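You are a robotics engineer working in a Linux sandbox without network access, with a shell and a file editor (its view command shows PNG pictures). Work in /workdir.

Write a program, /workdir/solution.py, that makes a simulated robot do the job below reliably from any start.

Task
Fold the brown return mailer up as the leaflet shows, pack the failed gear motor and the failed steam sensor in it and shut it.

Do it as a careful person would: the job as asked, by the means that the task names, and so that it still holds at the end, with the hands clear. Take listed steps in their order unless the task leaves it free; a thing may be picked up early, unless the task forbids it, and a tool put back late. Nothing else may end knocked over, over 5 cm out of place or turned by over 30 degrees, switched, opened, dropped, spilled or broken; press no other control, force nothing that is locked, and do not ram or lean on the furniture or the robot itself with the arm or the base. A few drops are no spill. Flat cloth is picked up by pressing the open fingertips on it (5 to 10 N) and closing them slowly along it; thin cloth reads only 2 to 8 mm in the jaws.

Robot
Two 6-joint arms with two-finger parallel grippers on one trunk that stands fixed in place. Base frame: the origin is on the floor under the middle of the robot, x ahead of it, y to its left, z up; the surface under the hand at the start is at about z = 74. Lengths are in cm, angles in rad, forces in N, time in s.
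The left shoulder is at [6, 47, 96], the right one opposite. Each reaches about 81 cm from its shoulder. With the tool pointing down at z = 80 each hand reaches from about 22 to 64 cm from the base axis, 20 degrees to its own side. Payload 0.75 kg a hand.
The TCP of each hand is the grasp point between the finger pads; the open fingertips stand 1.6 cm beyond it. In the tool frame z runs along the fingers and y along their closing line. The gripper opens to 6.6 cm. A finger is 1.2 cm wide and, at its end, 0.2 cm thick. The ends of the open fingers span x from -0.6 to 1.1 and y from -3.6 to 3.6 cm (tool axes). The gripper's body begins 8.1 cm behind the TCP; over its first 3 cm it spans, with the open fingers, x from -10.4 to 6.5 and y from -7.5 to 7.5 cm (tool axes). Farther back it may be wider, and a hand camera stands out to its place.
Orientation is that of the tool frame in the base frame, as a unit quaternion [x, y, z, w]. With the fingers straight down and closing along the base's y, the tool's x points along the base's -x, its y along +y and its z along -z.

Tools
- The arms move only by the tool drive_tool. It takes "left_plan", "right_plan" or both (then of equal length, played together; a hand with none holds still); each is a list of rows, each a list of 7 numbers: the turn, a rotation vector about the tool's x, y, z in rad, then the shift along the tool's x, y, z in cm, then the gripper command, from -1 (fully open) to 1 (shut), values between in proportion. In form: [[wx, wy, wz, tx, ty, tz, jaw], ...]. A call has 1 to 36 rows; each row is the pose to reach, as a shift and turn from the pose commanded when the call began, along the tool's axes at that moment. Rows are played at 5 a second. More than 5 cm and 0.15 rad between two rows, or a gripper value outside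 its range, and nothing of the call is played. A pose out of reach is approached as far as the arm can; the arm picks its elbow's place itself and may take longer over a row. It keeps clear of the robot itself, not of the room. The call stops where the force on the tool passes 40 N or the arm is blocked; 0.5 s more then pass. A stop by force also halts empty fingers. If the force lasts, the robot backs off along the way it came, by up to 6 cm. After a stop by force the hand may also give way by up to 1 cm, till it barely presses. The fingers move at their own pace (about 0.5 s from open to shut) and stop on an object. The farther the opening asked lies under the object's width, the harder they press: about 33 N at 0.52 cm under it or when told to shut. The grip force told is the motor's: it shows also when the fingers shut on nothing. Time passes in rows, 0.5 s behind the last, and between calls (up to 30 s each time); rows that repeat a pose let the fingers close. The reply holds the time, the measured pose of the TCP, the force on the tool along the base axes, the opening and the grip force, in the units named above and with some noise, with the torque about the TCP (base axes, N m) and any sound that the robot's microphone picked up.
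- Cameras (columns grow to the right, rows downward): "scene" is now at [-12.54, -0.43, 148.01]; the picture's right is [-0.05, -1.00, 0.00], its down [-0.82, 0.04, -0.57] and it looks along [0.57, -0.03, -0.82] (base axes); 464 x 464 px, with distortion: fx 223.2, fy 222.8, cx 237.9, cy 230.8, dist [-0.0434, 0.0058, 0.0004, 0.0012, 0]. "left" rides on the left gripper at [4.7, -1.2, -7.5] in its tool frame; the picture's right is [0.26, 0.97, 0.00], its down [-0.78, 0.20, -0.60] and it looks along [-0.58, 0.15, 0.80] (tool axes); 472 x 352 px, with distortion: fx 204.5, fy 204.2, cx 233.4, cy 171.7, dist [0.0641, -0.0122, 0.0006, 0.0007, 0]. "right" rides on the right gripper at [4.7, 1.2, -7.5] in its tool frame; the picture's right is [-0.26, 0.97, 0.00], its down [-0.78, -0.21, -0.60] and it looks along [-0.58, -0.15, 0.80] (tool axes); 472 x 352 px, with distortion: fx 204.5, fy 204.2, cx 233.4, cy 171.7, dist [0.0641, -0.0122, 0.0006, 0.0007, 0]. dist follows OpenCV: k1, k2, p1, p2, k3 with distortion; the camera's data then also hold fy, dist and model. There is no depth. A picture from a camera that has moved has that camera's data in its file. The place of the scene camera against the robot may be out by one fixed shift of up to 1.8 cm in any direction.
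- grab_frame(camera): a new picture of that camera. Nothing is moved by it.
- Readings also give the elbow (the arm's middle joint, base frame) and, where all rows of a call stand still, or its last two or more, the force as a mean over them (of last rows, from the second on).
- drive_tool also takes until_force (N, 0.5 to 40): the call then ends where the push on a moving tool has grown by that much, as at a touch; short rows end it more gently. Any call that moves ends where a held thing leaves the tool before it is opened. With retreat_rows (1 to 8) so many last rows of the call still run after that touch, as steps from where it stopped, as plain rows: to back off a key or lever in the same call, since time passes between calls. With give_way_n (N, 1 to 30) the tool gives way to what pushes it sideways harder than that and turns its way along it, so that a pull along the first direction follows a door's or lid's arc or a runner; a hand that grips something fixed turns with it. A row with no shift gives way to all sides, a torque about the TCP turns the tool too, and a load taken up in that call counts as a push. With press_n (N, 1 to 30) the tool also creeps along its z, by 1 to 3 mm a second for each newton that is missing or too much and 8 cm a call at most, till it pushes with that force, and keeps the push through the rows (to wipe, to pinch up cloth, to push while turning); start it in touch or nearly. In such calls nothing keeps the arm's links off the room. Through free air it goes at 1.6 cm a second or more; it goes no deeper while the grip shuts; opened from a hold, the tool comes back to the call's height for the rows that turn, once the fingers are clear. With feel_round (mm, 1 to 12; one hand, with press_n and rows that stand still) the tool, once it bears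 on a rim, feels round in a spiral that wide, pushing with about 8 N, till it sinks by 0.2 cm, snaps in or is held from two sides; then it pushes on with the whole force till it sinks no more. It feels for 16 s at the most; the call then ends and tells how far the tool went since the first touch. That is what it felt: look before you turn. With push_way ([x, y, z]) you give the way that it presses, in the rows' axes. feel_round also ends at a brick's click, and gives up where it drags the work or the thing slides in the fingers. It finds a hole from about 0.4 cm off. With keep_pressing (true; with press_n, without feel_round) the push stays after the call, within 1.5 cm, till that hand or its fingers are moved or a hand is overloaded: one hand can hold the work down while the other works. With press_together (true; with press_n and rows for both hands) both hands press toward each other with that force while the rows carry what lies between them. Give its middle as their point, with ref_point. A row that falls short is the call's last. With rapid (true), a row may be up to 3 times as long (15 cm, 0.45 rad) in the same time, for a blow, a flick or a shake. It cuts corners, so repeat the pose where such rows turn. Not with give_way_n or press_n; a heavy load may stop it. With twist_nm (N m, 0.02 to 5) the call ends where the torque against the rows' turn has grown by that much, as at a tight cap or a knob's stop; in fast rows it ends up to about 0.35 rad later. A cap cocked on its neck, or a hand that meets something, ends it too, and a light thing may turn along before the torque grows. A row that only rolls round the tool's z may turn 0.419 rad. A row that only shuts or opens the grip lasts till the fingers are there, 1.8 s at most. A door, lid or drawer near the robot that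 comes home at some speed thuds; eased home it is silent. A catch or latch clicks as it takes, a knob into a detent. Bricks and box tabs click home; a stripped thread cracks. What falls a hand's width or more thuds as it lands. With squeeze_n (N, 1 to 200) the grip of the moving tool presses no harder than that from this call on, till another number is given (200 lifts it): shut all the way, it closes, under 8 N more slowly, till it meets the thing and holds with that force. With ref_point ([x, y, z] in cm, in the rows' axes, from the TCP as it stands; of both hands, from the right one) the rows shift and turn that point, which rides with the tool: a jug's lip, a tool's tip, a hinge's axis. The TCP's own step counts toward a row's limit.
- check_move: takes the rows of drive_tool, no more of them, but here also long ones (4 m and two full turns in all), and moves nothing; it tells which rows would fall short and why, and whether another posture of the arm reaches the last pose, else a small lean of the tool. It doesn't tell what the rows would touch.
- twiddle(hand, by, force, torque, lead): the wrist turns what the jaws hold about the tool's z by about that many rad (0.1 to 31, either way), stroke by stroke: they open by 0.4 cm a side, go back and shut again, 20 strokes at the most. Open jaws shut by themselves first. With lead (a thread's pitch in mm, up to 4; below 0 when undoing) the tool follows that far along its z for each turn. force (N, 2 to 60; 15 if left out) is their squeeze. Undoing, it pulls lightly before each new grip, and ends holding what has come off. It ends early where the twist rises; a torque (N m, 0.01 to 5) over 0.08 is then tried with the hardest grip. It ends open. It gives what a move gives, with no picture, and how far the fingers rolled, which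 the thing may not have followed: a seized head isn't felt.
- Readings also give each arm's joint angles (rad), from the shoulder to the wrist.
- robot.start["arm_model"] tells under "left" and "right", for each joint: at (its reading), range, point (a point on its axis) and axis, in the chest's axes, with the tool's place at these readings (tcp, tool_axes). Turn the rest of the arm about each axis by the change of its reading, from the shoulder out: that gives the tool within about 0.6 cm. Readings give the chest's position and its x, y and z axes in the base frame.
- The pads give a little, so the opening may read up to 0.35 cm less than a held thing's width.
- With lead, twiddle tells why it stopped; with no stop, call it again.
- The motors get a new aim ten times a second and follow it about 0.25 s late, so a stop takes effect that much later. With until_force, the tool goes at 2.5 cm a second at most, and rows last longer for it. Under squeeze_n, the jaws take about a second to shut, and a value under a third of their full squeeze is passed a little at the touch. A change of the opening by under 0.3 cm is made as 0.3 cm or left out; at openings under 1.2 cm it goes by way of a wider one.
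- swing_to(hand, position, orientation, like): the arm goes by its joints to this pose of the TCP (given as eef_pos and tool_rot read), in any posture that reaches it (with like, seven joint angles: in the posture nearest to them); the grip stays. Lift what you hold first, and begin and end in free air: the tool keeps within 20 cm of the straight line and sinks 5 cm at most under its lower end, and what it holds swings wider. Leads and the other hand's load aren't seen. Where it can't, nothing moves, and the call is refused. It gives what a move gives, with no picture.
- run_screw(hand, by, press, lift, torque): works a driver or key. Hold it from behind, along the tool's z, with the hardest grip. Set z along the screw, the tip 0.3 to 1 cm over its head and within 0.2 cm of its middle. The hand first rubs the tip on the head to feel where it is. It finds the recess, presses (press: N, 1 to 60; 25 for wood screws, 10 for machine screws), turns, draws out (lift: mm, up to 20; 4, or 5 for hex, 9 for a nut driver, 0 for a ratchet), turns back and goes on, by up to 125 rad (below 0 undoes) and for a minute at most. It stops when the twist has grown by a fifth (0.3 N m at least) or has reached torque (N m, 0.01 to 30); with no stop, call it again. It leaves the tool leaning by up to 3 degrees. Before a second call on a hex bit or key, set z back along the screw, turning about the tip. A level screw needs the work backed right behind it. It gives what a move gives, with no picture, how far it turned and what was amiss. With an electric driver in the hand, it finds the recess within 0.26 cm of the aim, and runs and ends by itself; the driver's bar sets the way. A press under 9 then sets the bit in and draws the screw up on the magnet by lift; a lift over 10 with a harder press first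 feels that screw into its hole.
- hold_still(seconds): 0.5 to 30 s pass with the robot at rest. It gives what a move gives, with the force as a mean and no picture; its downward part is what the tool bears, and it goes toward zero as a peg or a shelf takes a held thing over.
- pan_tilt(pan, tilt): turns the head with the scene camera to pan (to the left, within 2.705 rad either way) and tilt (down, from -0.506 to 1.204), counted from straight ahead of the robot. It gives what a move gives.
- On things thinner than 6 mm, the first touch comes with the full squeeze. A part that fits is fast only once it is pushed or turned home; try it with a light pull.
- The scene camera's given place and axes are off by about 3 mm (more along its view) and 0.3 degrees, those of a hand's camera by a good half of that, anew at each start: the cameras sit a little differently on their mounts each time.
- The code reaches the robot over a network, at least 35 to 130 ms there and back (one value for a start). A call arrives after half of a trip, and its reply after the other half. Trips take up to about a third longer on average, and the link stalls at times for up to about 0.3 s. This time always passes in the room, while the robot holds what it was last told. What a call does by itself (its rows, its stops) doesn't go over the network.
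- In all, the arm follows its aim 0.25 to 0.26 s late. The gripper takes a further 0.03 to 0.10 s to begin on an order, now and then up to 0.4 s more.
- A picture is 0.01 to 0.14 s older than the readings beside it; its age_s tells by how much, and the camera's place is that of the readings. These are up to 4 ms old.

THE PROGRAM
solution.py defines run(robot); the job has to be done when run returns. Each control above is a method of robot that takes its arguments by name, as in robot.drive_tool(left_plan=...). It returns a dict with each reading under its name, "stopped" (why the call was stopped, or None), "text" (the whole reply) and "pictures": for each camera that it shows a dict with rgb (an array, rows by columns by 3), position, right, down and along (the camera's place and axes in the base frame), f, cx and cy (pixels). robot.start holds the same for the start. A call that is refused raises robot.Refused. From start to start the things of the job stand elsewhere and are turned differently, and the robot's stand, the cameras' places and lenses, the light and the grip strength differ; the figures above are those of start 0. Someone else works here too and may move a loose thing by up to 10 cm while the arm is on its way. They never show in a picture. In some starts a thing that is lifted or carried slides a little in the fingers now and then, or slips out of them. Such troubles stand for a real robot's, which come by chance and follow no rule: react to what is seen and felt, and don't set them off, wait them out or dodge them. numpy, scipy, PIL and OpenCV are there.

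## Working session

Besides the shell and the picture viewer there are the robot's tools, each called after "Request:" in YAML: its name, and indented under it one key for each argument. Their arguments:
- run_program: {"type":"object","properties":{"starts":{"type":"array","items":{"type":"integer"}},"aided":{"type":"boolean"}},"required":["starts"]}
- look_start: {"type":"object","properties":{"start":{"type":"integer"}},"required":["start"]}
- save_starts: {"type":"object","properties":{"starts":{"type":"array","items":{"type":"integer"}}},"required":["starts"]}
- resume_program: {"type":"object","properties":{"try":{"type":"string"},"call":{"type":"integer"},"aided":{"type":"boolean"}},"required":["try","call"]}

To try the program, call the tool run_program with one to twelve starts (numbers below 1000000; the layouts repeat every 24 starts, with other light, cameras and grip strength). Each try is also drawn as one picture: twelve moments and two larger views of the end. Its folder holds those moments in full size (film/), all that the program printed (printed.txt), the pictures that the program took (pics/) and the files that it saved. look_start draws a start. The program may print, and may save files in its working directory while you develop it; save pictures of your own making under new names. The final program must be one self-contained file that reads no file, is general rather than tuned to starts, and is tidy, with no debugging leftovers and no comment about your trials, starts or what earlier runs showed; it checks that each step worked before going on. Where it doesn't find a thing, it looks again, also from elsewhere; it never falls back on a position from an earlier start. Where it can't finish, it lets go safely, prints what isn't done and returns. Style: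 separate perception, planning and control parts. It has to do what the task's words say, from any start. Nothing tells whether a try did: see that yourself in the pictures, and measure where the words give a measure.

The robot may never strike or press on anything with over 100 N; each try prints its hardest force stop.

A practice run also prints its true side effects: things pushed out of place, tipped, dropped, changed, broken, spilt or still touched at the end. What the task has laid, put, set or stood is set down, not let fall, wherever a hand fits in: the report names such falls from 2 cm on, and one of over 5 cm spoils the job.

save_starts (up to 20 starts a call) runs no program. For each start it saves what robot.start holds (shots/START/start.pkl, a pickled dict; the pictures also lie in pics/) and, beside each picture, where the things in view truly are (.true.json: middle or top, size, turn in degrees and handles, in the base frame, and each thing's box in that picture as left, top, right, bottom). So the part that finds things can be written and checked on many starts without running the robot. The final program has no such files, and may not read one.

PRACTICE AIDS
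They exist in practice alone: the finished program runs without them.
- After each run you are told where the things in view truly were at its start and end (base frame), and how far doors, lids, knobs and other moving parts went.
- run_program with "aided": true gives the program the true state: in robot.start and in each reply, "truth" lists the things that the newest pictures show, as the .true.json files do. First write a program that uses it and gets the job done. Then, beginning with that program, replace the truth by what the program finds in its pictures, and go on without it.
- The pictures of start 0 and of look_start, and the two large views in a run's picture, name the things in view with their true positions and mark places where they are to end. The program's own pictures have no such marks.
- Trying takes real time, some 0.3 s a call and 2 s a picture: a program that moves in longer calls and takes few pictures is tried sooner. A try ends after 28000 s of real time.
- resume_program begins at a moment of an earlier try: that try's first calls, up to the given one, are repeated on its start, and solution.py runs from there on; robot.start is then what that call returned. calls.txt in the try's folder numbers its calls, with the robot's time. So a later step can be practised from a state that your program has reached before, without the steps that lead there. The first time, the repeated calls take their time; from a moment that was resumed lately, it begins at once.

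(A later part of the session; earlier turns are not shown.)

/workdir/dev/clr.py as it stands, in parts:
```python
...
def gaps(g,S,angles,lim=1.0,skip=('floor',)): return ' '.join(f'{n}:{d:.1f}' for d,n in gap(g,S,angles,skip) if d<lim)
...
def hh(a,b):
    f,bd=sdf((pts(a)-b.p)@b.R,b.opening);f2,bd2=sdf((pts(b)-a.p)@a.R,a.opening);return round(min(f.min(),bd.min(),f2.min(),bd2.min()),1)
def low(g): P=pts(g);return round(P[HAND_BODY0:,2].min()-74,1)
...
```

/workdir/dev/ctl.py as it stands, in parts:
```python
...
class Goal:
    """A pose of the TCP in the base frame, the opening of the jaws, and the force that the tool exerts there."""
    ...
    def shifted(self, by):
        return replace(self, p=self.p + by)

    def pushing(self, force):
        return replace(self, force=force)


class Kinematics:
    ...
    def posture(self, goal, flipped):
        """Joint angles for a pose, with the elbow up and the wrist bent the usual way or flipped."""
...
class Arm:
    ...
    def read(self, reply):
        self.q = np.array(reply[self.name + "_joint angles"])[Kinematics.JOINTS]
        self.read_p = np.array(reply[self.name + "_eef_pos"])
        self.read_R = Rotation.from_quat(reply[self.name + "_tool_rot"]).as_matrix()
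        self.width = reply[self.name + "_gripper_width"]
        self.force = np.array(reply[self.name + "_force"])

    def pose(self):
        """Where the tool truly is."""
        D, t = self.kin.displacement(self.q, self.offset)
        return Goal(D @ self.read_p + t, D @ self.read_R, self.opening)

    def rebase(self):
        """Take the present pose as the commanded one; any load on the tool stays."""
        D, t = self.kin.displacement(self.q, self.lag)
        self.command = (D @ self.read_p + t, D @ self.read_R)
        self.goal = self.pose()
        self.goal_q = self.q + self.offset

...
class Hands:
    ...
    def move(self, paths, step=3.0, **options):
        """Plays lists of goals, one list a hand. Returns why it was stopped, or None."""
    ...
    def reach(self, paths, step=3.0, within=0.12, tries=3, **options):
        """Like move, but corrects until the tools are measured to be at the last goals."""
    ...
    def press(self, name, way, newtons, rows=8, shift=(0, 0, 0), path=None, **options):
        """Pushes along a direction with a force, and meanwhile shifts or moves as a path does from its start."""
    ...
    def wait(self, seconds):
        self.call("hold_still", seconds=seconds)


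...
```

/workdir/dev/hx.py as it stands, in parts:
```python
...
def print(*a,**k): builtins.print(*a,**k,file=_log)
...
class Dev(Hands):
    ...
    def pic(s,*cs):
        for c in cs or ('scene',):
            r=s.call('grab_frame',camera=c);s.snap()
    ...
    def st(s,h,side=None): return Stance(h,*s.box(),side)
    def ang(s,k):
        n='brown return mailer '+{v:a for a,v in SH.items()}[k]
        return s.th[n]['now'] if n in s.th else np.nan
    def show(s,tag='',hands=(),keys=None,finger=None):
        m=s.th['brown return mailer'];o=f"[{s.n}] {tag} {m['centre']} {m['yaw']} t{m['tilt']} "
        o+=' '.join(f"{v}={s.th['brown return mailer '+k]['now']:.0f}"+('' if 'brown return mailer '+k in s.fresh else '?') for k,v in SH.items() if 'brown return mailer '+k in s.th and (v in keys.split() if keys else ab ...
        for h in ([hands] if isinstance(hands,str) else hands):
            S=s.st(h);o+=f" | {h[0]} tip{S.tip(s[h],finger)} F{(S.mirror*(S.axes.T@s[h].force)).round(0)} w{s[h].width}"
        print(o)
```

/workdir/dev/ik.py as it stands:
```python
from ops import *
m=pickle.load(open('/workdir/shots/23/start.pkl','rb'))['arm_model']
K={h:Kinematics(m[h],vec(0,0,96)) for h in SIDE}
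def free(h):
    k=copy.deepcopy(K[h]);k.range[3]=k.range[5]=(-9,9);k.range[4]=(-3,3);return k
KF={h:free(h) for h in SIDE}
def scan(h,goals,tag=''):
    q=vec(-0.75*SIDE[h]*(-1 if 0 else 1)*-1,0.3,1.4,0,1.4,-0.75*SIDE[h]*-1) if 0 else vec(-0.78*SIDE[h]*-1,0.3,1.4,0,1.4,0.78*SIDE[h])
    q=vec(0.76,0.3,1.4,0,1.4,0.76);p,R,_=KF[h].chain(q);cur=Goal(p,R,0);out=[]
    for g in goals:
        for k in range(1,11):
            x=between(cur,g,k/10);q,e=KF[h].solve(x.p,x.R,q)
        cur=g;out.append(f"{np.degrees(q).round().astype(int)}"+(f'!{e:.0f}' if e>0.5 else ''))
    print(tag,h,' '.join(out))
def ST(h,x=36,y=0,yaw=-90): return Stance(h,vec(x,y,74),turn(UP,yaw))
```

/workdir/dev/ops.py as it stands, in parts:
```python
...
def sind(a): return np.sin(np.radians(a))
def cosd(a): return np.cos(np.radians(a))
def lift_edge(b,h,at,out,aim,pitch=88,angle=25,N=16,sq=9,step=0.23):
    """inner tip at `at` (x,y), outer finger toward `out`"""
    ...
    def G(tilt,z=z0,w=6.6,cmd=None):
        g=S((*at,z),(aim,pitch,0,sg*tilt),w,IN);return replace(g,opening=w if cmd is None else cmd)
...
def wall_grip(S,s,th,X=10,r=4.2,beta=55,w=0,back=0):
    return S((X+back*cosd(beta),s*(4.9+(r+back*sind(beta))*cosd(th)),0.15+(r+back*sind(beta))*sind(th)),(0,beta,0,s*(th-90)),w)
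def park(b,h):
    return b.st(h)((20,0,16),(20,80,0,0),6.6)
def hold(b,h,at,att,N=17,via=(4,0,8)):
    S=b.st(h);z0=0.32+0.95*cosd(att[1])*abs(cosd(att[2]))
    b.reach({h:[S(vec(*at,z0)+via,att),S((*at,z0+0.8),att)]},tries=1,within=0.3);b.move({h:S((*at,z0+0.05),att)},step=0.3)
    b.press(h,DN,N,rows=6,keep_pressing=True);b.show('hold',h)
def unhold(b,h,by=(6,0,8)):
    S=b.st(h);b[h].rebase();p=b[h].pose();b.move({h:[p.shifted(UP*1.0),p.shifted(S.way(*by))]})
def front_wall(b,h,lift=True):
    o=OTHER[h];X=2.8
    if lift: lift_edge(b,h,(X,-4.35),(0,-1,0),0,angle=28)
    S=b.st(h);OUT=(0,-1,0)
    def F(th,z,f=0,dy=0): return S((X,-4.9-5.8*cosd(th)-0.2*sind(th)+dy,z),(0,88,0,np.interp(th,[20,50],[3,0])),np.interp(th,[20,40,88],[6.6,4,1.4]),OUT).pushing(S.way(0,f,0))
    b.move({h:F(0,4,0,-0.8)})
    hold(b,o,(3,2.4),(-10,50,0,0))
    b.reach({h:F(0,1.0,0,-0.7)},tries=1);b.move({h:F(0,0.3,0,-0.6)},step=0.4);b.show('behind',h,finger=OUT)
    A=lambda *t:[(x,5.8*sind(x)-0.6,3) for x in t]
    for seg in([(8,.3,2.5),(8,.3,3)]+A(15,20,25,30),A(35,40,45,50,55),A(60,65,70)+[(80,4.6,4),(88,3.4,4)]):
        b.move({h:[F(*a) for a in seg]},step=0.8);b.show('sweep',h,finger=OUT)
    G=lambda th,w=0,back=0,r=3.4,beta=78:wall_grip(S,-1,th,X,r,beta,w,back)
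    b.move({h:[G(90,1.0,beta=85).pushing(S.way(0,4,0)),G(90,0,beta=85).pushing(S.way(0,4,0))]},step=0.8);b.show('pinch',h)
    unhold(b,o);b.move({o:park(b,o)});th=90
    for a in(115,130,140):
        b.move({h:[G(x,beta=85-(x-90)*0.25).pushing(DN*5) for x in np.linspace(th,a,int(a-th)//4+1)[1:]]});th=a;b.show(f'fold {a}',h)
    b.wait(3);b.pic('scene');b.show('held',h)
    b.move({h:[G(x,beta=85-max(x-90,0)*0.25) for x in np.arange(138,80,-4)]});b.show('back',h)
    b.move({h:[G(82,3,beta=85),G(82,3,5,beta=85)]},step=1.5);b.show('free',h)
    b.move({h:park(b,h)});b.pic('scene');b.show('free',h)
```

```bash
cd /workdir; python - <<'E'
s=open('dev/ops.py').read()
s=s[:s.index('def front_wall')]
s+='''
def scoop(b,h,S,edge,out,att,rise,key,N=3.5,w=6.6,steps=4,gap=0.7):
    """edge (x,y), out = outward direction"""
    out=vec(*out);p=vec(*edge,0)+gap*out
    b.reach({h:[S(p+UP*3,att,w,out),S(p+UP*0.9,att,w,out)]},tries=1,within=0.2);b.move({h:S(p+UP*0.25,att,w,out)},step=0.4)
    def sh(t): b.show(t+f' {S.tip(b[h],out)}')
    b.press(h,DN,2,rows=3);sh('down')
    b.press(h,S.way(*(-out+0.25*DN)),N,rows=5);sh('in')
    for i in range(steps):
        b.press(h,S.way(*-out),N,rows=3,shift=UP*rise/steps);sh('up')
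def back_off(b,h,S,out,d=3.0):
    b[h].rebase();p=b[h].pose();b.move({h:p.shifted(S.way(*out)*d)},step=1.0)
def front_wall(b,h):
    o=OTHER[h];X=2.8;S=b.st(h);OUT=(0,-1,0);att=(0,89,0,5)
    b.move({h:S((X,-11.4,5),att,6.6,OUT),o:b.st(o)((8,2.4,9),(-10,55,0,0))})
    hold(b,o,(3,2.4),(-10,55,0,0),20)
    scoop(b,h,S,(X,-10.7),OUT,att,4.4,'F');back_off(b,h,S,OUT);b.show('off')
    S=b.st(h);th=b.ang('F') if not hx.DRY else 20;Y=-4.9-5.8*cosd(th)
    b.reach({h:[S((X,Y-0.8,2.5),att,6.6,OUT),S((X,Y-0.6,max(0.3,5.8*sind(th)-1.6)),(0,89,0,5),6.6,OUT)]},tries=1,within=0.2);b.show('behind',h,finger=OUT)
    b.press(h,S.way(0,1,0),3,rows=4);b.show('in',h,finger=OUT)
    for i in range(3): b.press(h,S.way(0,1,0),3,rows=4,shift=UP*1.0);b.show('up',h,finger=OUT)
    S=b.st(h);G=lambda th,w=0,back=0,r=3.6,beta=85:wall_grip(S,-1,th,X,r,beta,w,back)
    b.move({h:[S((X,-5.7,4.0),(0,88,0,0),3,OUT).pushing(S.way(0,4,0)),G(90,1.0).pushing(S.way(0,4,0)),G(90,0).pushing(S.way(0,4,0))]},step=0.6);b.show('pinch',h)
    unhold(b,o);b.move({o:park(b,o)});th=90;b.show('alone',h)
    for a in(115,130,140):
        b.move({h:[G(x,beta=85-(x-90)*0.25).pushing(DN*5) for x in np.linspace(th,a,int(a-th)//4+1)[1:]]});th=a;b.show(f'fold {a}',h)
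    b.wait(3);b.pic('scene');b.show('held',h)
    b.move({h:[G(x,beta=85-max(x-90,0)*0.25) for x in np.arange(138,80,-4)]});b.show('back',h)
    b.move({h:[G(82,3,beta=85),G(82,3,5,beta=85)]},step=1.5);b.show('free',h)
    b.move({h:park(b,h)});b.pic('scene');b.show('free',h)
'''
open('dev/ops.py','w').write(s)
E
cat > solution.py <<'E'
import sys; sys.path.insert(0,'/workdir/dev')
from ops import *
def run(robot):
    b=Dev(robot,23)
    front_wall(b,R_)
    h=R_;S=b.st(h)
    b.move({h:S((15,16,8),(0,55,-90,0),6.6,(1,0,0))})
    hold(b,LEFT,(2,3),(10,60,-80,0),20,via=(3,0,10))
    scoop(b,h,S,(11.85,16.4),(1,0,0),(0,55,-90,0),4.0,'rw');back_off(b,h,S,(1,0,0));b.show('off');b.pic('scene',R_)
E
python dev/dry.py 23 | grep -v '^\['
```

```text
   CHECK call 13 right ['platform'] [24.19 -7.56 79.49] [ 1.16  0.53  1.75 -0.06  0.84 -0.45]
   CHECK call 19 right ['hands1'] [32.7  -6.72 78.76] [ 0.97  0.68  1.49  0.04  0.97 -0.69]
   CHECK call 20 left ['hands1'] [36.65  2.28 77.3 ] [ 0.82  0.72  1.62  0.89  0.54 -1.52]
   CHECK call 24 right ['table'] [34.7  -6.41 76.12] [ 0.69  1.22  0.77  0.73  1.76 -0.92]
time 59.20000000000001
```

```bash
cd /workdir; sed -i 's/def back_off(b,h,S,out,d=3.0)/def back_off(b,h,S,out,d=2.4)/' dev/ops.py
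```

```text
(no output)
```

Request:
run_program:
  starts: [23]
  aided: true

```text
start 23: the program ran to its end; ended at 70 s after 48 calls; force stops 0; side effects: wr box is still touched; picture: runs/041_start23/film.png
truly, at the start (base frame, cm): brown return mailer middle [35.1, -1.9, 74.1], turned -82.0 degrees; failed gear motor middle [39.5, 29.3, 74.9], turned -104.0 degrees; brown return mailer inside top [35.5, -1.9, 74.3], turned -82.0 degrees; failed steam sensor middle [30.6, -28.9, 74.9], turned -89.0 degrees; brown return mailer right inner wall middle [37.6, -19.4, 74.1], turned to -0.0 degrees (shut 90.0, open 0.0); brown return mailer right wall top middle [37.2, -16.2, 74.1], turned to -0.0 degrees (shut 90.0, open 0.0); brown return mailer right outer wall middle [36.7, -13.0, 74.1], turned to -0.0 degrees (shut 90.0, open 0.0); brown return mailer right front ear middle [29.0, -13.0, 74.1], turned to -0.0 degrees (shut 90.0, open 0.0); brown return mailer right back ear middle [44.1, -10.8, 74.1], turned to 0.0 degrees (shut 90.0, open 0.0); brown return mailer left inner wall middle [32.6, 15.5, 74.1], turned to -0.0 degrees (shut 90.0, open 0.0); brown return mailer left wall top middle [33.0, 12.4, 74.1], turned to -0.0 degrees (shut 90.0, open 0.0); brown return mailer left outer wall middle [33.5, 9.2, 74.1], turned to -0.0 degrees (shut 90.0, open 0.0); brown return mailer left front ear middle [26.1, 7.0, 74.1], turned to -0.0 degrees (shut 90.0, open 0.0); brown return mailer left back ear middle [41.2, 9.2, 74.1], turned to 0.0 degrees (shut 90.0, open 0.0); brown return mailer right lid wing middle [51.7, -8.9, 74.1], turned to 0.0 degrees (shut 90.0, open 0.0); brown return mailer front wall middle [27.4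, -3.0, 74.1], turned to 0.0 degrees (shut 90.0, open 0.0)
truly, at the end (base frame, cm): brown return mailer middle [35.2, -2.1, 74.1], turned -82.0 degrees; failed gear motor middle [39.5, 29.3, 74.9], turned -104.0 degrees; brown return mailer inside top [35.6, -2.0, 74.3], turned -82.0 degrees; failed steam sensor middle [30.6, -28.9, 74.9], turned -89.0 degrees; brown return mailer back wall middle [42.9, -1.0, 74.1], turned to 0.0 degrees (shut 90.0, open 0.0); brown return mailer right lid wing middle [51.8, -9.1, 74.2], turned to -0.0 degrees (shut 90.0, open 0.0); brown return mailer left back ear middle [41.3, 9.0, 74.2], turned to 0.0 degrees (shut 90.0, open 0.0); brown return mailer left outer wall middle [33.6, 9.1, 74.2], turned to 0.1 degrees (shut 90.0, open 0.0); brown return mailer right back ear middle [44.2, -11.0, 74.2], turned to 0.0 degrees (shut 90.0, open 0.0); brown return mailer front wall middle [27.5, -3.2, 74.2], turned to 0.7 degrees (shut 90.0, open 0.0); brown return mailer left wall top middle [33.2, 12.3, 74.2], turned to 0.0 degrees (shut 90.0, open 0.0); brown return mailer lid middle [50.5, 0.1, 74.2], turned to -0.0 degrees (shut 90.0, open 0.0); brown return mailer left front ear middle [26.2, 6.9, 74.2], turned to 0.0 degrees (shut 90.0, open 0.0); brown return mailer tuck flap middle [57.7, 1.1, 74.2], turned to -0.0 degrees (shut 90.0, open 0.0); brown return mailer right outer wall middle [36.8, -13.2, 74.2], turned to 0.1 degrees (shut 90.0, open 0.0); brown return mailer left lid wing middle [49.2, 9.3, 74.2], turned to 0.0 degrees (shut 90.0, open 0.0)
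truly, parts that move: brown return mailer right inner wall turns from 90 (shut) to 0 (open) degrees: -0 at the start, -0 to -0 on the way, -0 at the end; brown return mailer right wall top turns from 90 (shut) to 0 (open) degrees: -0 at the start, -0 to -0 on the way, -0 at the end; brown return mailer right outer wall turns from 90 (shut) to 0 (open) degrees: -0 at the start, -0 to 0.1 on the way, 0.1 at the end; brown return mailer right front ear turns from 90 (shut) to 0 (open) degrees: -0 at the start, -0 to -0 on the way, 0 at the end; brown return mailer right back ear turns from 90 (shut) to 0 (open) degrees: 0 at the start, 0 to 0 on the way, 0 at the end; brown return mailer left inner wall turns from 90 (shut) to 0 (open) degrees: -0 at the start, -0 to -0 on the way, 0 at the end; brown return mailer left wall top turns from 90 (shut) to 0 (open) degrees: -0 at the start, -0 to -0 on the way, 0 at the end; brown return mailer left outer wall turns from 90 (shut) to 0 (open) degrees: -0 at the start, -0 to 0.1 on the way, 0.1 at the end
```

```bash
cd /workdir; dev/lg
```

```text
/workdir/runs/041_start23
[4] hold [35.1, -1.9, 74.1] -82.0 t0  | l tip[2.41 2.61 0.89] F[16. -7. 23.] w0.0
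[7] down [  2.93 -11.48   0.09] [35.1, -2.0, 74.1] -82.0 t0 
[8] in [  2.92 -11.49   0.09] [35.2, -2.0, 74.1] -82.0 t0 
[9] up [  3.39 -11.23   0.19] [35.2, -2.0, 74.1] -82.0 t0 
[10] up [  3.71 -10.54   0.7 ] [35.2, -2.0, 74.1] -82.0 t0 
[11] up [ 3.83 -9.75  1.69] [35.2, -2.0, 74.1] -82.0 t0 
[12] up [ 3.88 -8.92  2.71] [35.2, -2.0, 74.1] -82.0 t0 
[13] off [35.2, -2.0, 74.1] -82.0 t0 
[15] behind [35.2, -2.0, 74.1] -82.0 t0  | r tip[  2.8  -11.4    0.19] F[ 6. -5.  2.] w6.59
[16] in [35.2, -2.1, 74.1] -82.0 t0  | r tip[  2.64 -10.63   0.16] F[ 6. -7.  2.] w6.59
[17] up [35.2, -2.1, 74.1] -82.0 t0  | r tip[  2.9  -10.6    0.33] F[ 2. -4. -2.] w6.59
[18] up [35.2, -2.1, 74.1] -82.0 t0  | r tip[ 3.24 -9.03  1.11] F[ 2. -2. -4.] w6.59
[19] up [35.2, -2.1, 74.1] -82.0 t0  | r tip[ 3.31 -7.91  2.02] F[ 2. -2. -3.] w6.59
[20] pinch [35.2, -2.1, 74.1] -82.0 t0  | r tip[ 3.34 -3.45  4.77] F[-7.  6. -3.] w0.0
[22] alone [35.1, -2.0, 74.2] -82.0 t0  | r tip[ 3.48 -3.35  4.81] F[-6.  5. -3.] w0.0
[23] fold 115 [35.1, -2.0, 74.2] -82.0 t0  | r tip[ 3.1  -3.09  3.8 ] F[ 6. -8.  1.] w0.0
[24] fold 130 [35.1, -2.0, 74.2] -82.0 t0  | r tip[ 3.01 -2.31  3.14] F[  6. -10.   3.] w0.0
[25] fold 140 [35.1, -2.0, 74.2] -82.0 t0  | r tip[ 3.05 -1.79  2.6 ] F[  7. -11.   3.] w0.0
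[27] held [35.1, -2.0, 74.2] -82.0 t0  | r tip[ 3.02 -1.85  2.58] F[ 1. -2.  1.] w0.0
[28] back [35.1, -2.0, 74.2] -82.0 t0  | r tip[ 2.72 -5.2   4.46] F[-7.  5. -3.] w0.0
[29] free [35.1, -2.0, 74.2] -82.0 t0  | r tip[ 3.33 -5.94  9.34] F[-4.  3. -5.] w3.0
[31] free [35.1, -2.0, 74.2] -82.0 t0  | r tip[19.82 -0.07 16.72] F[-3.  5. -2.] w6.59
[36] hold [35.1, -2.0, 74.1] -82.0 t0  | l tip[1.65 3.14 0.46] F[16. -8. 22.] w0.0
[40] down [12.53 16.63  0.17] [35.2, -2.0, 74.1] -82.0 t0 
[41] in [12.51 16.67  0.17] [35.2, -2.0, 74.1] -82.0 t0 
[42] up [12.41 16.75  0.19] [35.2, -2.0, 74.1] -82.0 t0 
[43] up [11.68 16.5   0.65] [35.2, -2.0, 74.1] -82.0 t0 
[44] up [10.88 16.53  1.35] [35.2, -2.1, 74.1] -82.0 t0 
[45] up [10.18 16.56  2.14] [35.2, -2.1, 74.1] -82.0 t0 
[46] off [35.2, -2.1, 74.1] -82.0 t0 
```

```bash
cd /workdir; python - <<'E'
s=open('dev/ops.py').read()
s=s[:s.index('def scoop')]
s+='''
def front_wall(b,h):
    o=OTHER[h];X=2.8;OUT=(0,-1,0);att=(0,89,0,4)
    lift_edge(b,h,(X,-4.35),OUT,0,angle=30,sq=10);S=b.st(h)
    b.move({h:S((X,-11.4,3),att,6.6,OUT),o:b.st(o)((8,2.4,9),(-10,55,0,0))})
    hold(b,o,(3,2.4),(-10,55,0,0),20)
    b.reach({h:S((X,-11.2,1.0),att,6.6,OUT)},tries=1);b.move({h:S((X,-11.1,0.3),att,6.6,OUT)},step=0.4);b.show('behind',h,finger=OUT)
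    b.press(h,S.way(0,1,0),3.5,rows=7);b.show('in',h,finger=OUT)
    for i in range(3): b.press(h,S.way(0,1,0),3.5,rows=6,shift=UP*1.65);b.show('up',h,finger=OUT)
    S=b.st(h);G=lambda th,w=0,back=0,r=3.6,beta=85:wall_grip(S,-1,th,X,r,beta,w,back);f=S.way(0,3,0)
    b.move({h:[S((X,-5.4,4.6),(0,87,0,0),2.5,OUT).pushing(f*0.3),G(90,1.0).pushing(f*0.3),G(90,0).pushing(f*0.3)]},step=0.5);b.show('pinch',h)
    unhold(b,o);b.move({o:park(b,o)});th=90;b.show('alone',h);S=b.st(h)
    b[h].rebase()
    for a in(115,130,140):
        b.move({h:[G(x,beta=85-(x-90)*0.25).pushing(DN*5) for x in np.linspace(th,a,int(a-th)//4+1)[1:]]});th=a;b.show(f'fold {a}',h)
    b.wait(3);b.pic('scene');b.show('held',h)
    b.move({h:[G(x,beta=85-max(x-90,0)*0.25) for x in np.arange(138,80,-4)]});b.show('back',h)
    b.move({h:[G(82,3,beta=85),G(82,3,5,beta=85)]},step=1.5);b.show('free',h)
    b.move({h:S((12,0,12),(45,85,0,0),6.6)});b.pic('scene');b.show('free',h)
def ear_grip(S,th,e,p,a,s,w=0,off=0.0,back=0):
    """rear pad (or the middle, w=0) on the back ear: a beyond its crease, s up the wall, fingers p from the ear's length"""
    up=vec(0,cosd(th),sind(th));n=vec(0,-sind(th),cosd(th));X=vec(1,0,0)
    out=cosd(e)*X+sind(e)*n;m=cosd(e)*n-sind(e)*X
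    tip=vec(8,4.9,0.15)+a*out+s*up+(w/2-off)*m;z=-(cosd(p)*out+sind(p)*up);tip=tip-back*z
    z=S.way(*z);y=S.way(*-m)*(1 if S.hand==LEFT else -1);R=np.c_[np.cross(y,z),y,z]
    return Goal(S.origin+S.way(*tip)-TIP_AHEAD*z,R,w)
'''
open('dev/ops.py','w').write(s)
E
cat > tmp/s1.py <<'E'
import sys;sys.path.insert(0,'/workdir/dev')
from ik import *
from clr import *
S=ST(RIGHT,35,0,-90);T=ST(LEFT,35,0,-90)
print(ear_grip(S,90,0,38,-1,4.6).R-wall_grip(S,1,90,7,4.6,38).R)
H=T((1.5,0,0.5),(15,62,-75,0));scan(LEFT,[H])
q=None
for th,e,p,a,s,w in[(0,41,0,0.5,3,6.6),(10,39,5,.5,3.2,6.6),(20,35,13,.5,3.3,6),(35,28,23,.5,3.4,5),(50,18,33,.4,3.6,4),(65,6,40,.3,3.8,3),(75,0,42,-.7,4.3,2),(75,0,42,-.7,4.3,0),(100,0,42,-.7,4.3,0),(120,0,42,-.7,4.3,0),(135,0,42,-.7,4.3,0),(140,0,42,-.7,4.3,0)]:
    g=ear_grip(S,th,e,p,a,s,w,0.15 if w else 0);A={'front':80,'back':th,'right back ear':e}
    q=K[RIGHT].posture(g,True);print(th,np.degrees(q).round(),'low',low(g),'hh',hh(g,H),gaps(g,S,A,1.0,('floor','right back ear')),'| H',gaps(H,T,A,1.5) if th<80 else '')
E
python tmp/s1.py
```

```text
[[ 0.  0. -0.]
 [ 0. -0. -0.]
 [ 0.  0.  0.]]
 left [54 40 97 31 20 27]
0 [  33.   43.   97. -100.  -40.  148.] low 3.1 hh 5.0 back/f:0.3 right outer/f:0.9 | H front/B:0.6 left front ear/B:1.2 left front ear/f:1.5 front/f:1.5
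10 [ 34.  42.  99. -95. -39. 135.] low 3.1 hh 4.4 back/f:0.3 | H front/B:0.6 left front ear/B:1.2 left front ear/f:1.5 front/f:1.5
20 [ 32.  42.  99. -95. -44. 125.] low 2.8 hh 5.5 back/f:0.2 | H front/B:0.6 left front ear/B:1.2 left front ear/f:1.5 front/f:1.5
35 [ 31.  42. 100. -96. -48. 111.] low 2.8 hh 5.9 back/f:0.1 | H front/B:0.6 left front ear/B:1.2 left front ear/f:1.5 front/f:1.5
50 [  30.   43.   97. -102.  -52.   99.] low 3.4 hh 6.2 back/f:-0.0 right wing/f:0.5 | H front/B:0.6 left front ear/B:1.2 left front ear/f:1.5 front/f:1.5
65 [  30.   43.   96. -108.  -53.   85.] low 4.3 hh 6.4 back/f:-0.0 right wing/f:0.0 | H left wing/B:0.3 front/B:0.6 lid/B:0.7 left front ear/B:1.2 left front ear/f:1.5 front/f:1.5
75 [  32.   42.   96. -110.  -50.   77.] low 4.9 hh 6.2 back/f:0.0 right wing/f:0.1 lid/f:0.1 right wing/B:0.5 | H left wing/B:-1.2 lid/B:-1.0 flap/B:-0.3 front/B:0.6 left front ear/B:1.2 left front ear/f:1.5 front/f:1.5
75 [  31.   43.   94. -111.  -51.   78.] low 4.7 hh 6.3 back/f:-0.1 right wing/f:-0.0 lid/f:0.1 right wing/B:0.5 | H left wing/B:-1.2 lid/B:-1.0 flap/B:-0.3 front/B:0.6 left front ear/B:1.2 left front ear/f:1.5 front/f:1.5
100 [ 38.  34. 111. -81. -32.  34.] low 4.9 hh 6.0 back/f:-0.1 right wing/f:-0.0 lid/f:0.1 right wing/B:0.5 | H 
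120 [ 44.  34. 122. -34. -33. -21.] low 3.7 hh 5.7 back/f:-0.1 right wing/f:-0.0 lid/f:0.1 right wing/B:0.5 | H 
135 [ 49.  37. 126. -11. -46. -50.] low 0.8 hh 5.7 back/f:-0.1 right wing/f:-0.0 lid/f:0.1 right wing/B:0.5 right front ear/f:0.7 | H 
140 [ 50.  39. 127.  -6. -51. -57.] low -0.2 hh 5.9 back/f:-0.1 right wing/f:-0.0 right front ear/f:0.1 lid/f:0.1 right wing/B:0.5 right front ear/B:1.0 | H 
```

```bash
cd /workdir; ls; ls dev; wc -l dev/*.py; cat dev/ctl.py
```

```text
dev
pics
runs
shots
solution.py
start0
tmp
__pycache__
clr.py
ctl.py
dry.py
fit0.py
fit1.py
fit2.py
hx.py
ik.py
lg
lib.py
model.py
mont.py
ops.py
rect.py
sn.py
   29 dev/clr.py
  292 dev/ctl.py
   62 dev/dry.py
   54 dev/fit0.py
   63 dev/fit1.py
   22 dev/fit2.py
   69 dev/hx.py
   15 dev/ik.py
  198 dev/lib.py
   45 dev/model.py
   21 dev/mont.py
   67 dev/ops.py
   18 dev/rect.py
    6 dev/sn.py
  961 total
from dataclasses import dataclass, field, replace

import numpy as np
from scipy.spatial.transform import Rotation

LEFT, RIGHT = "left", "right"
SIDE = {LEFT: -1, RIGHT: 1}
OTHER = {LEFT: RIGHT, RIGHT: LEFT}
FULL_OPENING = 6.6
TIP_AHEAD = 1.6
UP = np.array([0.0, 0.0, 1.0])


class Trouble(Exception):
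    """A step cannot be carried out."""


def vec(*values):
    return np.array(values, float)


def unit(v):
    return np.asarray(v, float) / np.linalg.norm(v)


def turn(axis, degrees):
    return Rotation.from_rotvec(unit(axis) * np.radians(degrees)).as_matrix()


def rotvec(matrix):
    return Rotation.from_matrix(matrix).as_rotvec()


def from_rotvec(v):
    angle = np.linalg.norm(v)
    if angle < 1e-12:
        return np.eye(3)
    x, y, z = v / angle
    k = np.array([[0, -z, y], [z, 0, -x], [-y, x, 0]])
    return np.eye(3) + np.sin(angle) * k + (1 - np.cos(angle)) * k @ k


@dataclass
class Goal:
    """A pose of the TCP in the base frame, the opening of the jaws, and the force that the tool exerts there."""
    p: np.ndarray
    R: np.ndarray
    opening: float
    force: np.ndarray = field(default_factory=lambda: np.zeros(3))

    def shifted(self, by):
        return replace(self, p=self.p + by)

    def pushing(self, force):
        return replace(self, force=force)


class Kinematics:
    """The six moving joints of one arm."""
    JOINTS = [0, 1, 3, 4, 5, 6]

    def __init__(self, model, chest):
        self.home = np.array(model["at"])[self.JOINTS]
        self.range = np.array(model["range"])[self.JOINTS]
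        self.points = np.array(model["point"])[self.JOINTS] + chest
        self.axes = np.array([unit(model["axis"][j]) for j in self.JOINTS])
        self.tcp = np.array(model["tcp"]) + chest
        self.tool = Rotation.from_matrix(np.array(model["tool_axes"]).T).as_matrix()

    def chain(self, q):
        """The pose of the TCP and its Jacobian."""
        R, t, points, axes = np.eye(3), np.zeros(3), [], []
        for point, axis, angle in zip(self.points, self.axes, q - self.home):
            points.append(R @ point + t)
            axes.append(R @ axis)
            R = R @ from_rotvec(axis * angle)
            t = points[-1] - R @ point
        p = R @ self.tcp + t
        return p, R @ self.tool, np.vstack([np.cross(axes, p - points).T, np.transpose(axes)])

    def solve(self, p, R, q):
        """Joint angles near q for a pose, and by how much they miss it."""
        weight = vec(1, 1, 1, 20, 20, 20)
        for _ in range(60):
            p0, R0, J = self.chain(q)
            miss = weight * np.r_[p - p0, rotvec(R @ R0.T)]
            if np.linalg.norm(miss) < 0.01:
                break
            J = weight[:, None] * J
            step = np.linalg.solve(J.T @ J + 0.5 * np.eye(6), J.T @ miss)
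            q = np.clip(q + step * min(1, 0.3 / np.abs(step).max()), *self.range.T)
        return q, np.linalg.norm(miss)

    def posture(self, goal, flipped):
        """Joint angles for a pose, with the elbow up and the wrist bent the usual way or flipped."""
        heading = np.arctan2(*(goal.p - self.points[0])[1::-1])
        for twist in (0, -1.5, 1.5):
            for roll in (0, -2, 2):
                q, miss = self.solve(goal.p, goal.R, vec(heading, 0.5, 1.5, twist, -1 if flipped else 1, roll))
                if miss < 0.1 and (q[4] < 0) == flipped:
                    return q
        raise Trouble(f"no posture of the arm reaches {goal.p.round(1)}")

    def displacement(self, q, change):
        """The rigid motion (turn, shift) of the tool when the joints change."""
        (p0, R0, _), (p1, R1, _) = self.chain(q), self.chain(q + change)
        D = R1 @ R0.T
        return D, p1 - D @ p0


class Arm:
    """One arm: its readings, its calibration, and what it was last told."""
    FRICTION_LAG = vec(1.5, 11, 7.5, 2, 4, 1) * 1e-3
    STIFFNESS = vec(60, 240, 210, 30, 100, 15) * 100

    def __init__(self, name, start):
        self.name = name
        self.kin = Kinematics(start["arm_model"][name], np.round(start["chest position"], 1))
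        self.offset = np.zeros(6)
        self.mount = np.zeros(6)
        self.read(start)
        self.opening = self.width
        self.lag = np.zeros(6)
        self.rebase()

    def read(self, reply):
        self.q = np.array(reply[self.name + "_joint angles"])[Kinematics.JOINTS]
        self.read_p = np.array(reply[self.name + "_eef_pos"])
        self.read_R = Rotation.from_quat(reply[self.name + "_tool_rot"]).as_matrix()
        self.width = reply[self.name + "_gripper_width"]
        self.force = np.array(reply[self.name + "_force"])

    def pose(self):
        """Where the tool truly is."""
        D, t = self.kin.displacement(self.q, self.offset)
        return Goal(D @ self.read_p + t, D @ self.read_R, self.opening)

    def rebase(self):
        """Take the present pose as the commanded one; any load on the tool stays."""
        D, t = self.kin.displacement(self.q, self.lag)
        self.command = (D @ self.read_p + t, D @ self.read_R)
        self.goal = self.pose()
        self.goal_q = self.q + self.offset

    def command_for(self, goal):
        """The pose to command so that the tool truly comes to rest at the goal."""
        q, miss = self.kin.solve(goal.p, goal.R, self.goal_q)
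        if miss > 0.5:
            raise Trouble(f"the {self.name} hand cannot reach {goal.p.round(1)}")
        self.lag = np.clip(self.lag + 3 * (q - self.goal_q), -self.FRICTION_LAG, self.FRICTION_LAG)
        self.goal, self.goal_q = goal, q
        give = self.kin.chain(q)[2][:3].T @ goal.force / self.STIFFNESS
        D, t = self.kin.displacement(q, self.lag + give - self.offset)
        return D @ goal.p + t, D @ goal.R


def jaw_command(opening):
    return float(np.clip(1 - 2 * opening / FULL_OPENING, -1, 1))


def between(a, b, share):
    return Goal(a.p + (b.p - a.p) * share, a.R @ from_rotvec(rotvec(a.R.T @ b.R) * share), b.opening,
                a.force + (b.force - a.force) * share)


class Hands:
    """Moves the two tools through true poses."""

    def __init__(self, robot):
        self.robot = robot
        self.arms = {name: Arm(name, robot.start) for name in SIDE}

    def __getitem__(self, name):
        return self.arms[name]

    def call(self, tool, **arguments):
        reply = getattr(self.robot, tool)(**arguments)
        for arm in self.arms.values():
            if arm.name + "_eef_pos" in reply:
                arm.read(reply)
            if reply.get("stopped") or any(key.startswith(arm.name + " hand out of reach") for key in reply):
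                arm.lag = np.zeros(6)
                arm.rebase()
        return reply

    def move(self, paths, step=3.0, **options):
        """Plays lists of goals, one list a hand. Returns why it was stopped, or None."""
        paths = {name: [path] if isinstance(path, Goal) else path for name, path in paths.items()}
        rows = {name: [] for name in paths}
        for i in range(max(map(len, paths.values()))):
            legs = {name: (self[name].goal, path[min(i, len(path) - 1)]) for name, path in paths.items()}
            count = int(max(max(np.linalg.norm(b.p - a.p) / step, np.linalg.norm(rotvec(a.R.T @ b.R)) / 0.12)
                            for a, b in legs.values())) + 1
            for name, (a, b) in legs.items():
                rows[name] += [(*self[name].command_for(between(a, b, k / count)), b.opening)
                               for k in range(1, count + 1)]
        for first in range(0, len(rows[name]), 36):
            plans = {}
            for name in paths:
                arm, part = self[name], rows[name][first:first + 36]
                p0, R0 = arm.command
                plans[name + "_plan"] = [[*map(float, rotvec(R0.T @ R)), *map(float, R0.T @ (p - p0)),
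                                          jaw_command(opening)] for p, R, opening in part]
                arm.command, arm.opening = part[-1][:2], part[-1][2]
            stopped = self.call("drive_tool", **plans, **options)["stopped"]
            if stopped:
                return stopped
        return None

    def reach(self, paths, step=3.0, within=0.12, tries=3, **options):
        """Like move, but corrects until the tools are measured to be at the last goals."""
        paths = {name: [path] if isinstance(path, Goal) else path for name, path in paths.items()}
        for _ in range(1 + tries):
            for name in paths:
                self[name].rebase()
            stopped = self.move(paths, step, **options)
            paths = {name: path[-1:] for name, path in paths.items() if self.miss(name, path[-1]) > within}
            if stopped or not paths:
                break
        return stopped

    def miss(self, name, goal):
        pose = self[name].pose()
        return max(np.linalg.norm(pose.p - goal.p), 4 * np.linalg.norm(rotvec(pose.R.T @ goal.R)))

    def press(self, name, way, newtons, rows=8, shift=(0, 0, 0), path=None, **options):
        """Pushes along a direction with a force, and meanwhile shifts or moves as a path does from its start."""
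        arm = self[name]
        here, q = arm.pose(), arm.q
        path = path or [here.shifted(np.asarray(shift) * k / rows) for k in range(rows + 1)]
        plan = [[*map(float, rotvec(here.R.T @ goal.R @ path[0].R.T @ here.R)),
                 *map(float, here.R.T @ (goal.p - path[0].p)), jaw_command(goal.opening)] for goal in path[1:]]
        arm.opening = path[-1].opening
        reply = self.call("drive_tool", **{name + "_plan": plan}, push_way=list(map(float, here.R.T @ unit(way))),
                          press_n=newtons, **options)
        arm.lag = np.clip(arm.lag + 3 * (arm.q - q), -arm.FRICTION_LAG, arm.FRICTION_LAG)
        arm.rebase()
        return reply["stopped"]

    def swing(self, name, goal, flipped):
        """Goes to a pose by the joints, with the wrist bent the usual way or flipped."""
        arm = self[name]
        q = arm.kin.posture(goal, flipped)
        p, R, _ = arm.kin.chain(q)
        D, t = arm.kin.displacement(q, -arm.offset)
        reply = self.call("swing_to", hand=name, position=list(map(float, D @ goal.p + t)),
                          orientation=list(map(float, Rotation.from_matrix(D @ goal.R).as_quat())),
                          like=list(map(float, np.insert(q - arm.offset, 2, 0))))
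        arm.lag = np.zeros(6)
        arm.rebase()
        return reply["stopped"]

    def wait(self, seconds):
        self.call("hold_still", seconds=seconds)


def attitude(aim, pitch, roll, bank):
    """Tool axes: aim from +X towards +Y, pitch below level, roll about the fingers, bank about the aim."""
    return turn(UP, aim) @ turn([1, 0, 0], bank) @ turn([0, 1, 0], 90 + pitch) @ turn(UP, roll)


class Stance:
    """Poses of one hand in the frame of the box. With side -1, X is mirrored.

    The attitude is always given as seen by the hand: aim 0 points across to the other arm's side,
    aim 90 points from the front of the box to its back.
    """

    def __init__(self, hand, origin, axes, side=None):
        self.hand, self.origin, self.axes = hand, origin, axes
        self.mirror = vec(SIDE[hand] if side is None else side, 1, 1)

    def way(self, *v):
        return self.axes @ (self.mirror * v)

    def orientation(self, aim, pitch, roll=0, bank=0):
        if self.hand == RIGHT:
            aim, roll, bank = 180 - aim, -roll, -bank
        return self.axes @ attitude(aim, pitch, roll, bank)

    def tip_offset(self, R, opening, finger):
        """From the TCP to the fingertip that lies farthest along `finger` (None: between the tips)."""
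        sign = 0 if finger is None else np.sign(R[:, 1] @ self.way(*finger))
        return R @ vec(0, sign * opening / 2, TIP_AHEAD)

    def __call__(self, tip, pose, opening=0.0, finger=None):
        R = self.orientation(*pose)
        return Goal(self.origin + self.way(*tip) - self.tip_offset(R, opening, finger), R, opening)

    def tip(self, arm, finger=None):
        pose = arm.pose()
        return self.mirror * (self.axes.T @ (pose.p + self.tip_offset(pose.R, arm.width, finger) - self.origin))
```

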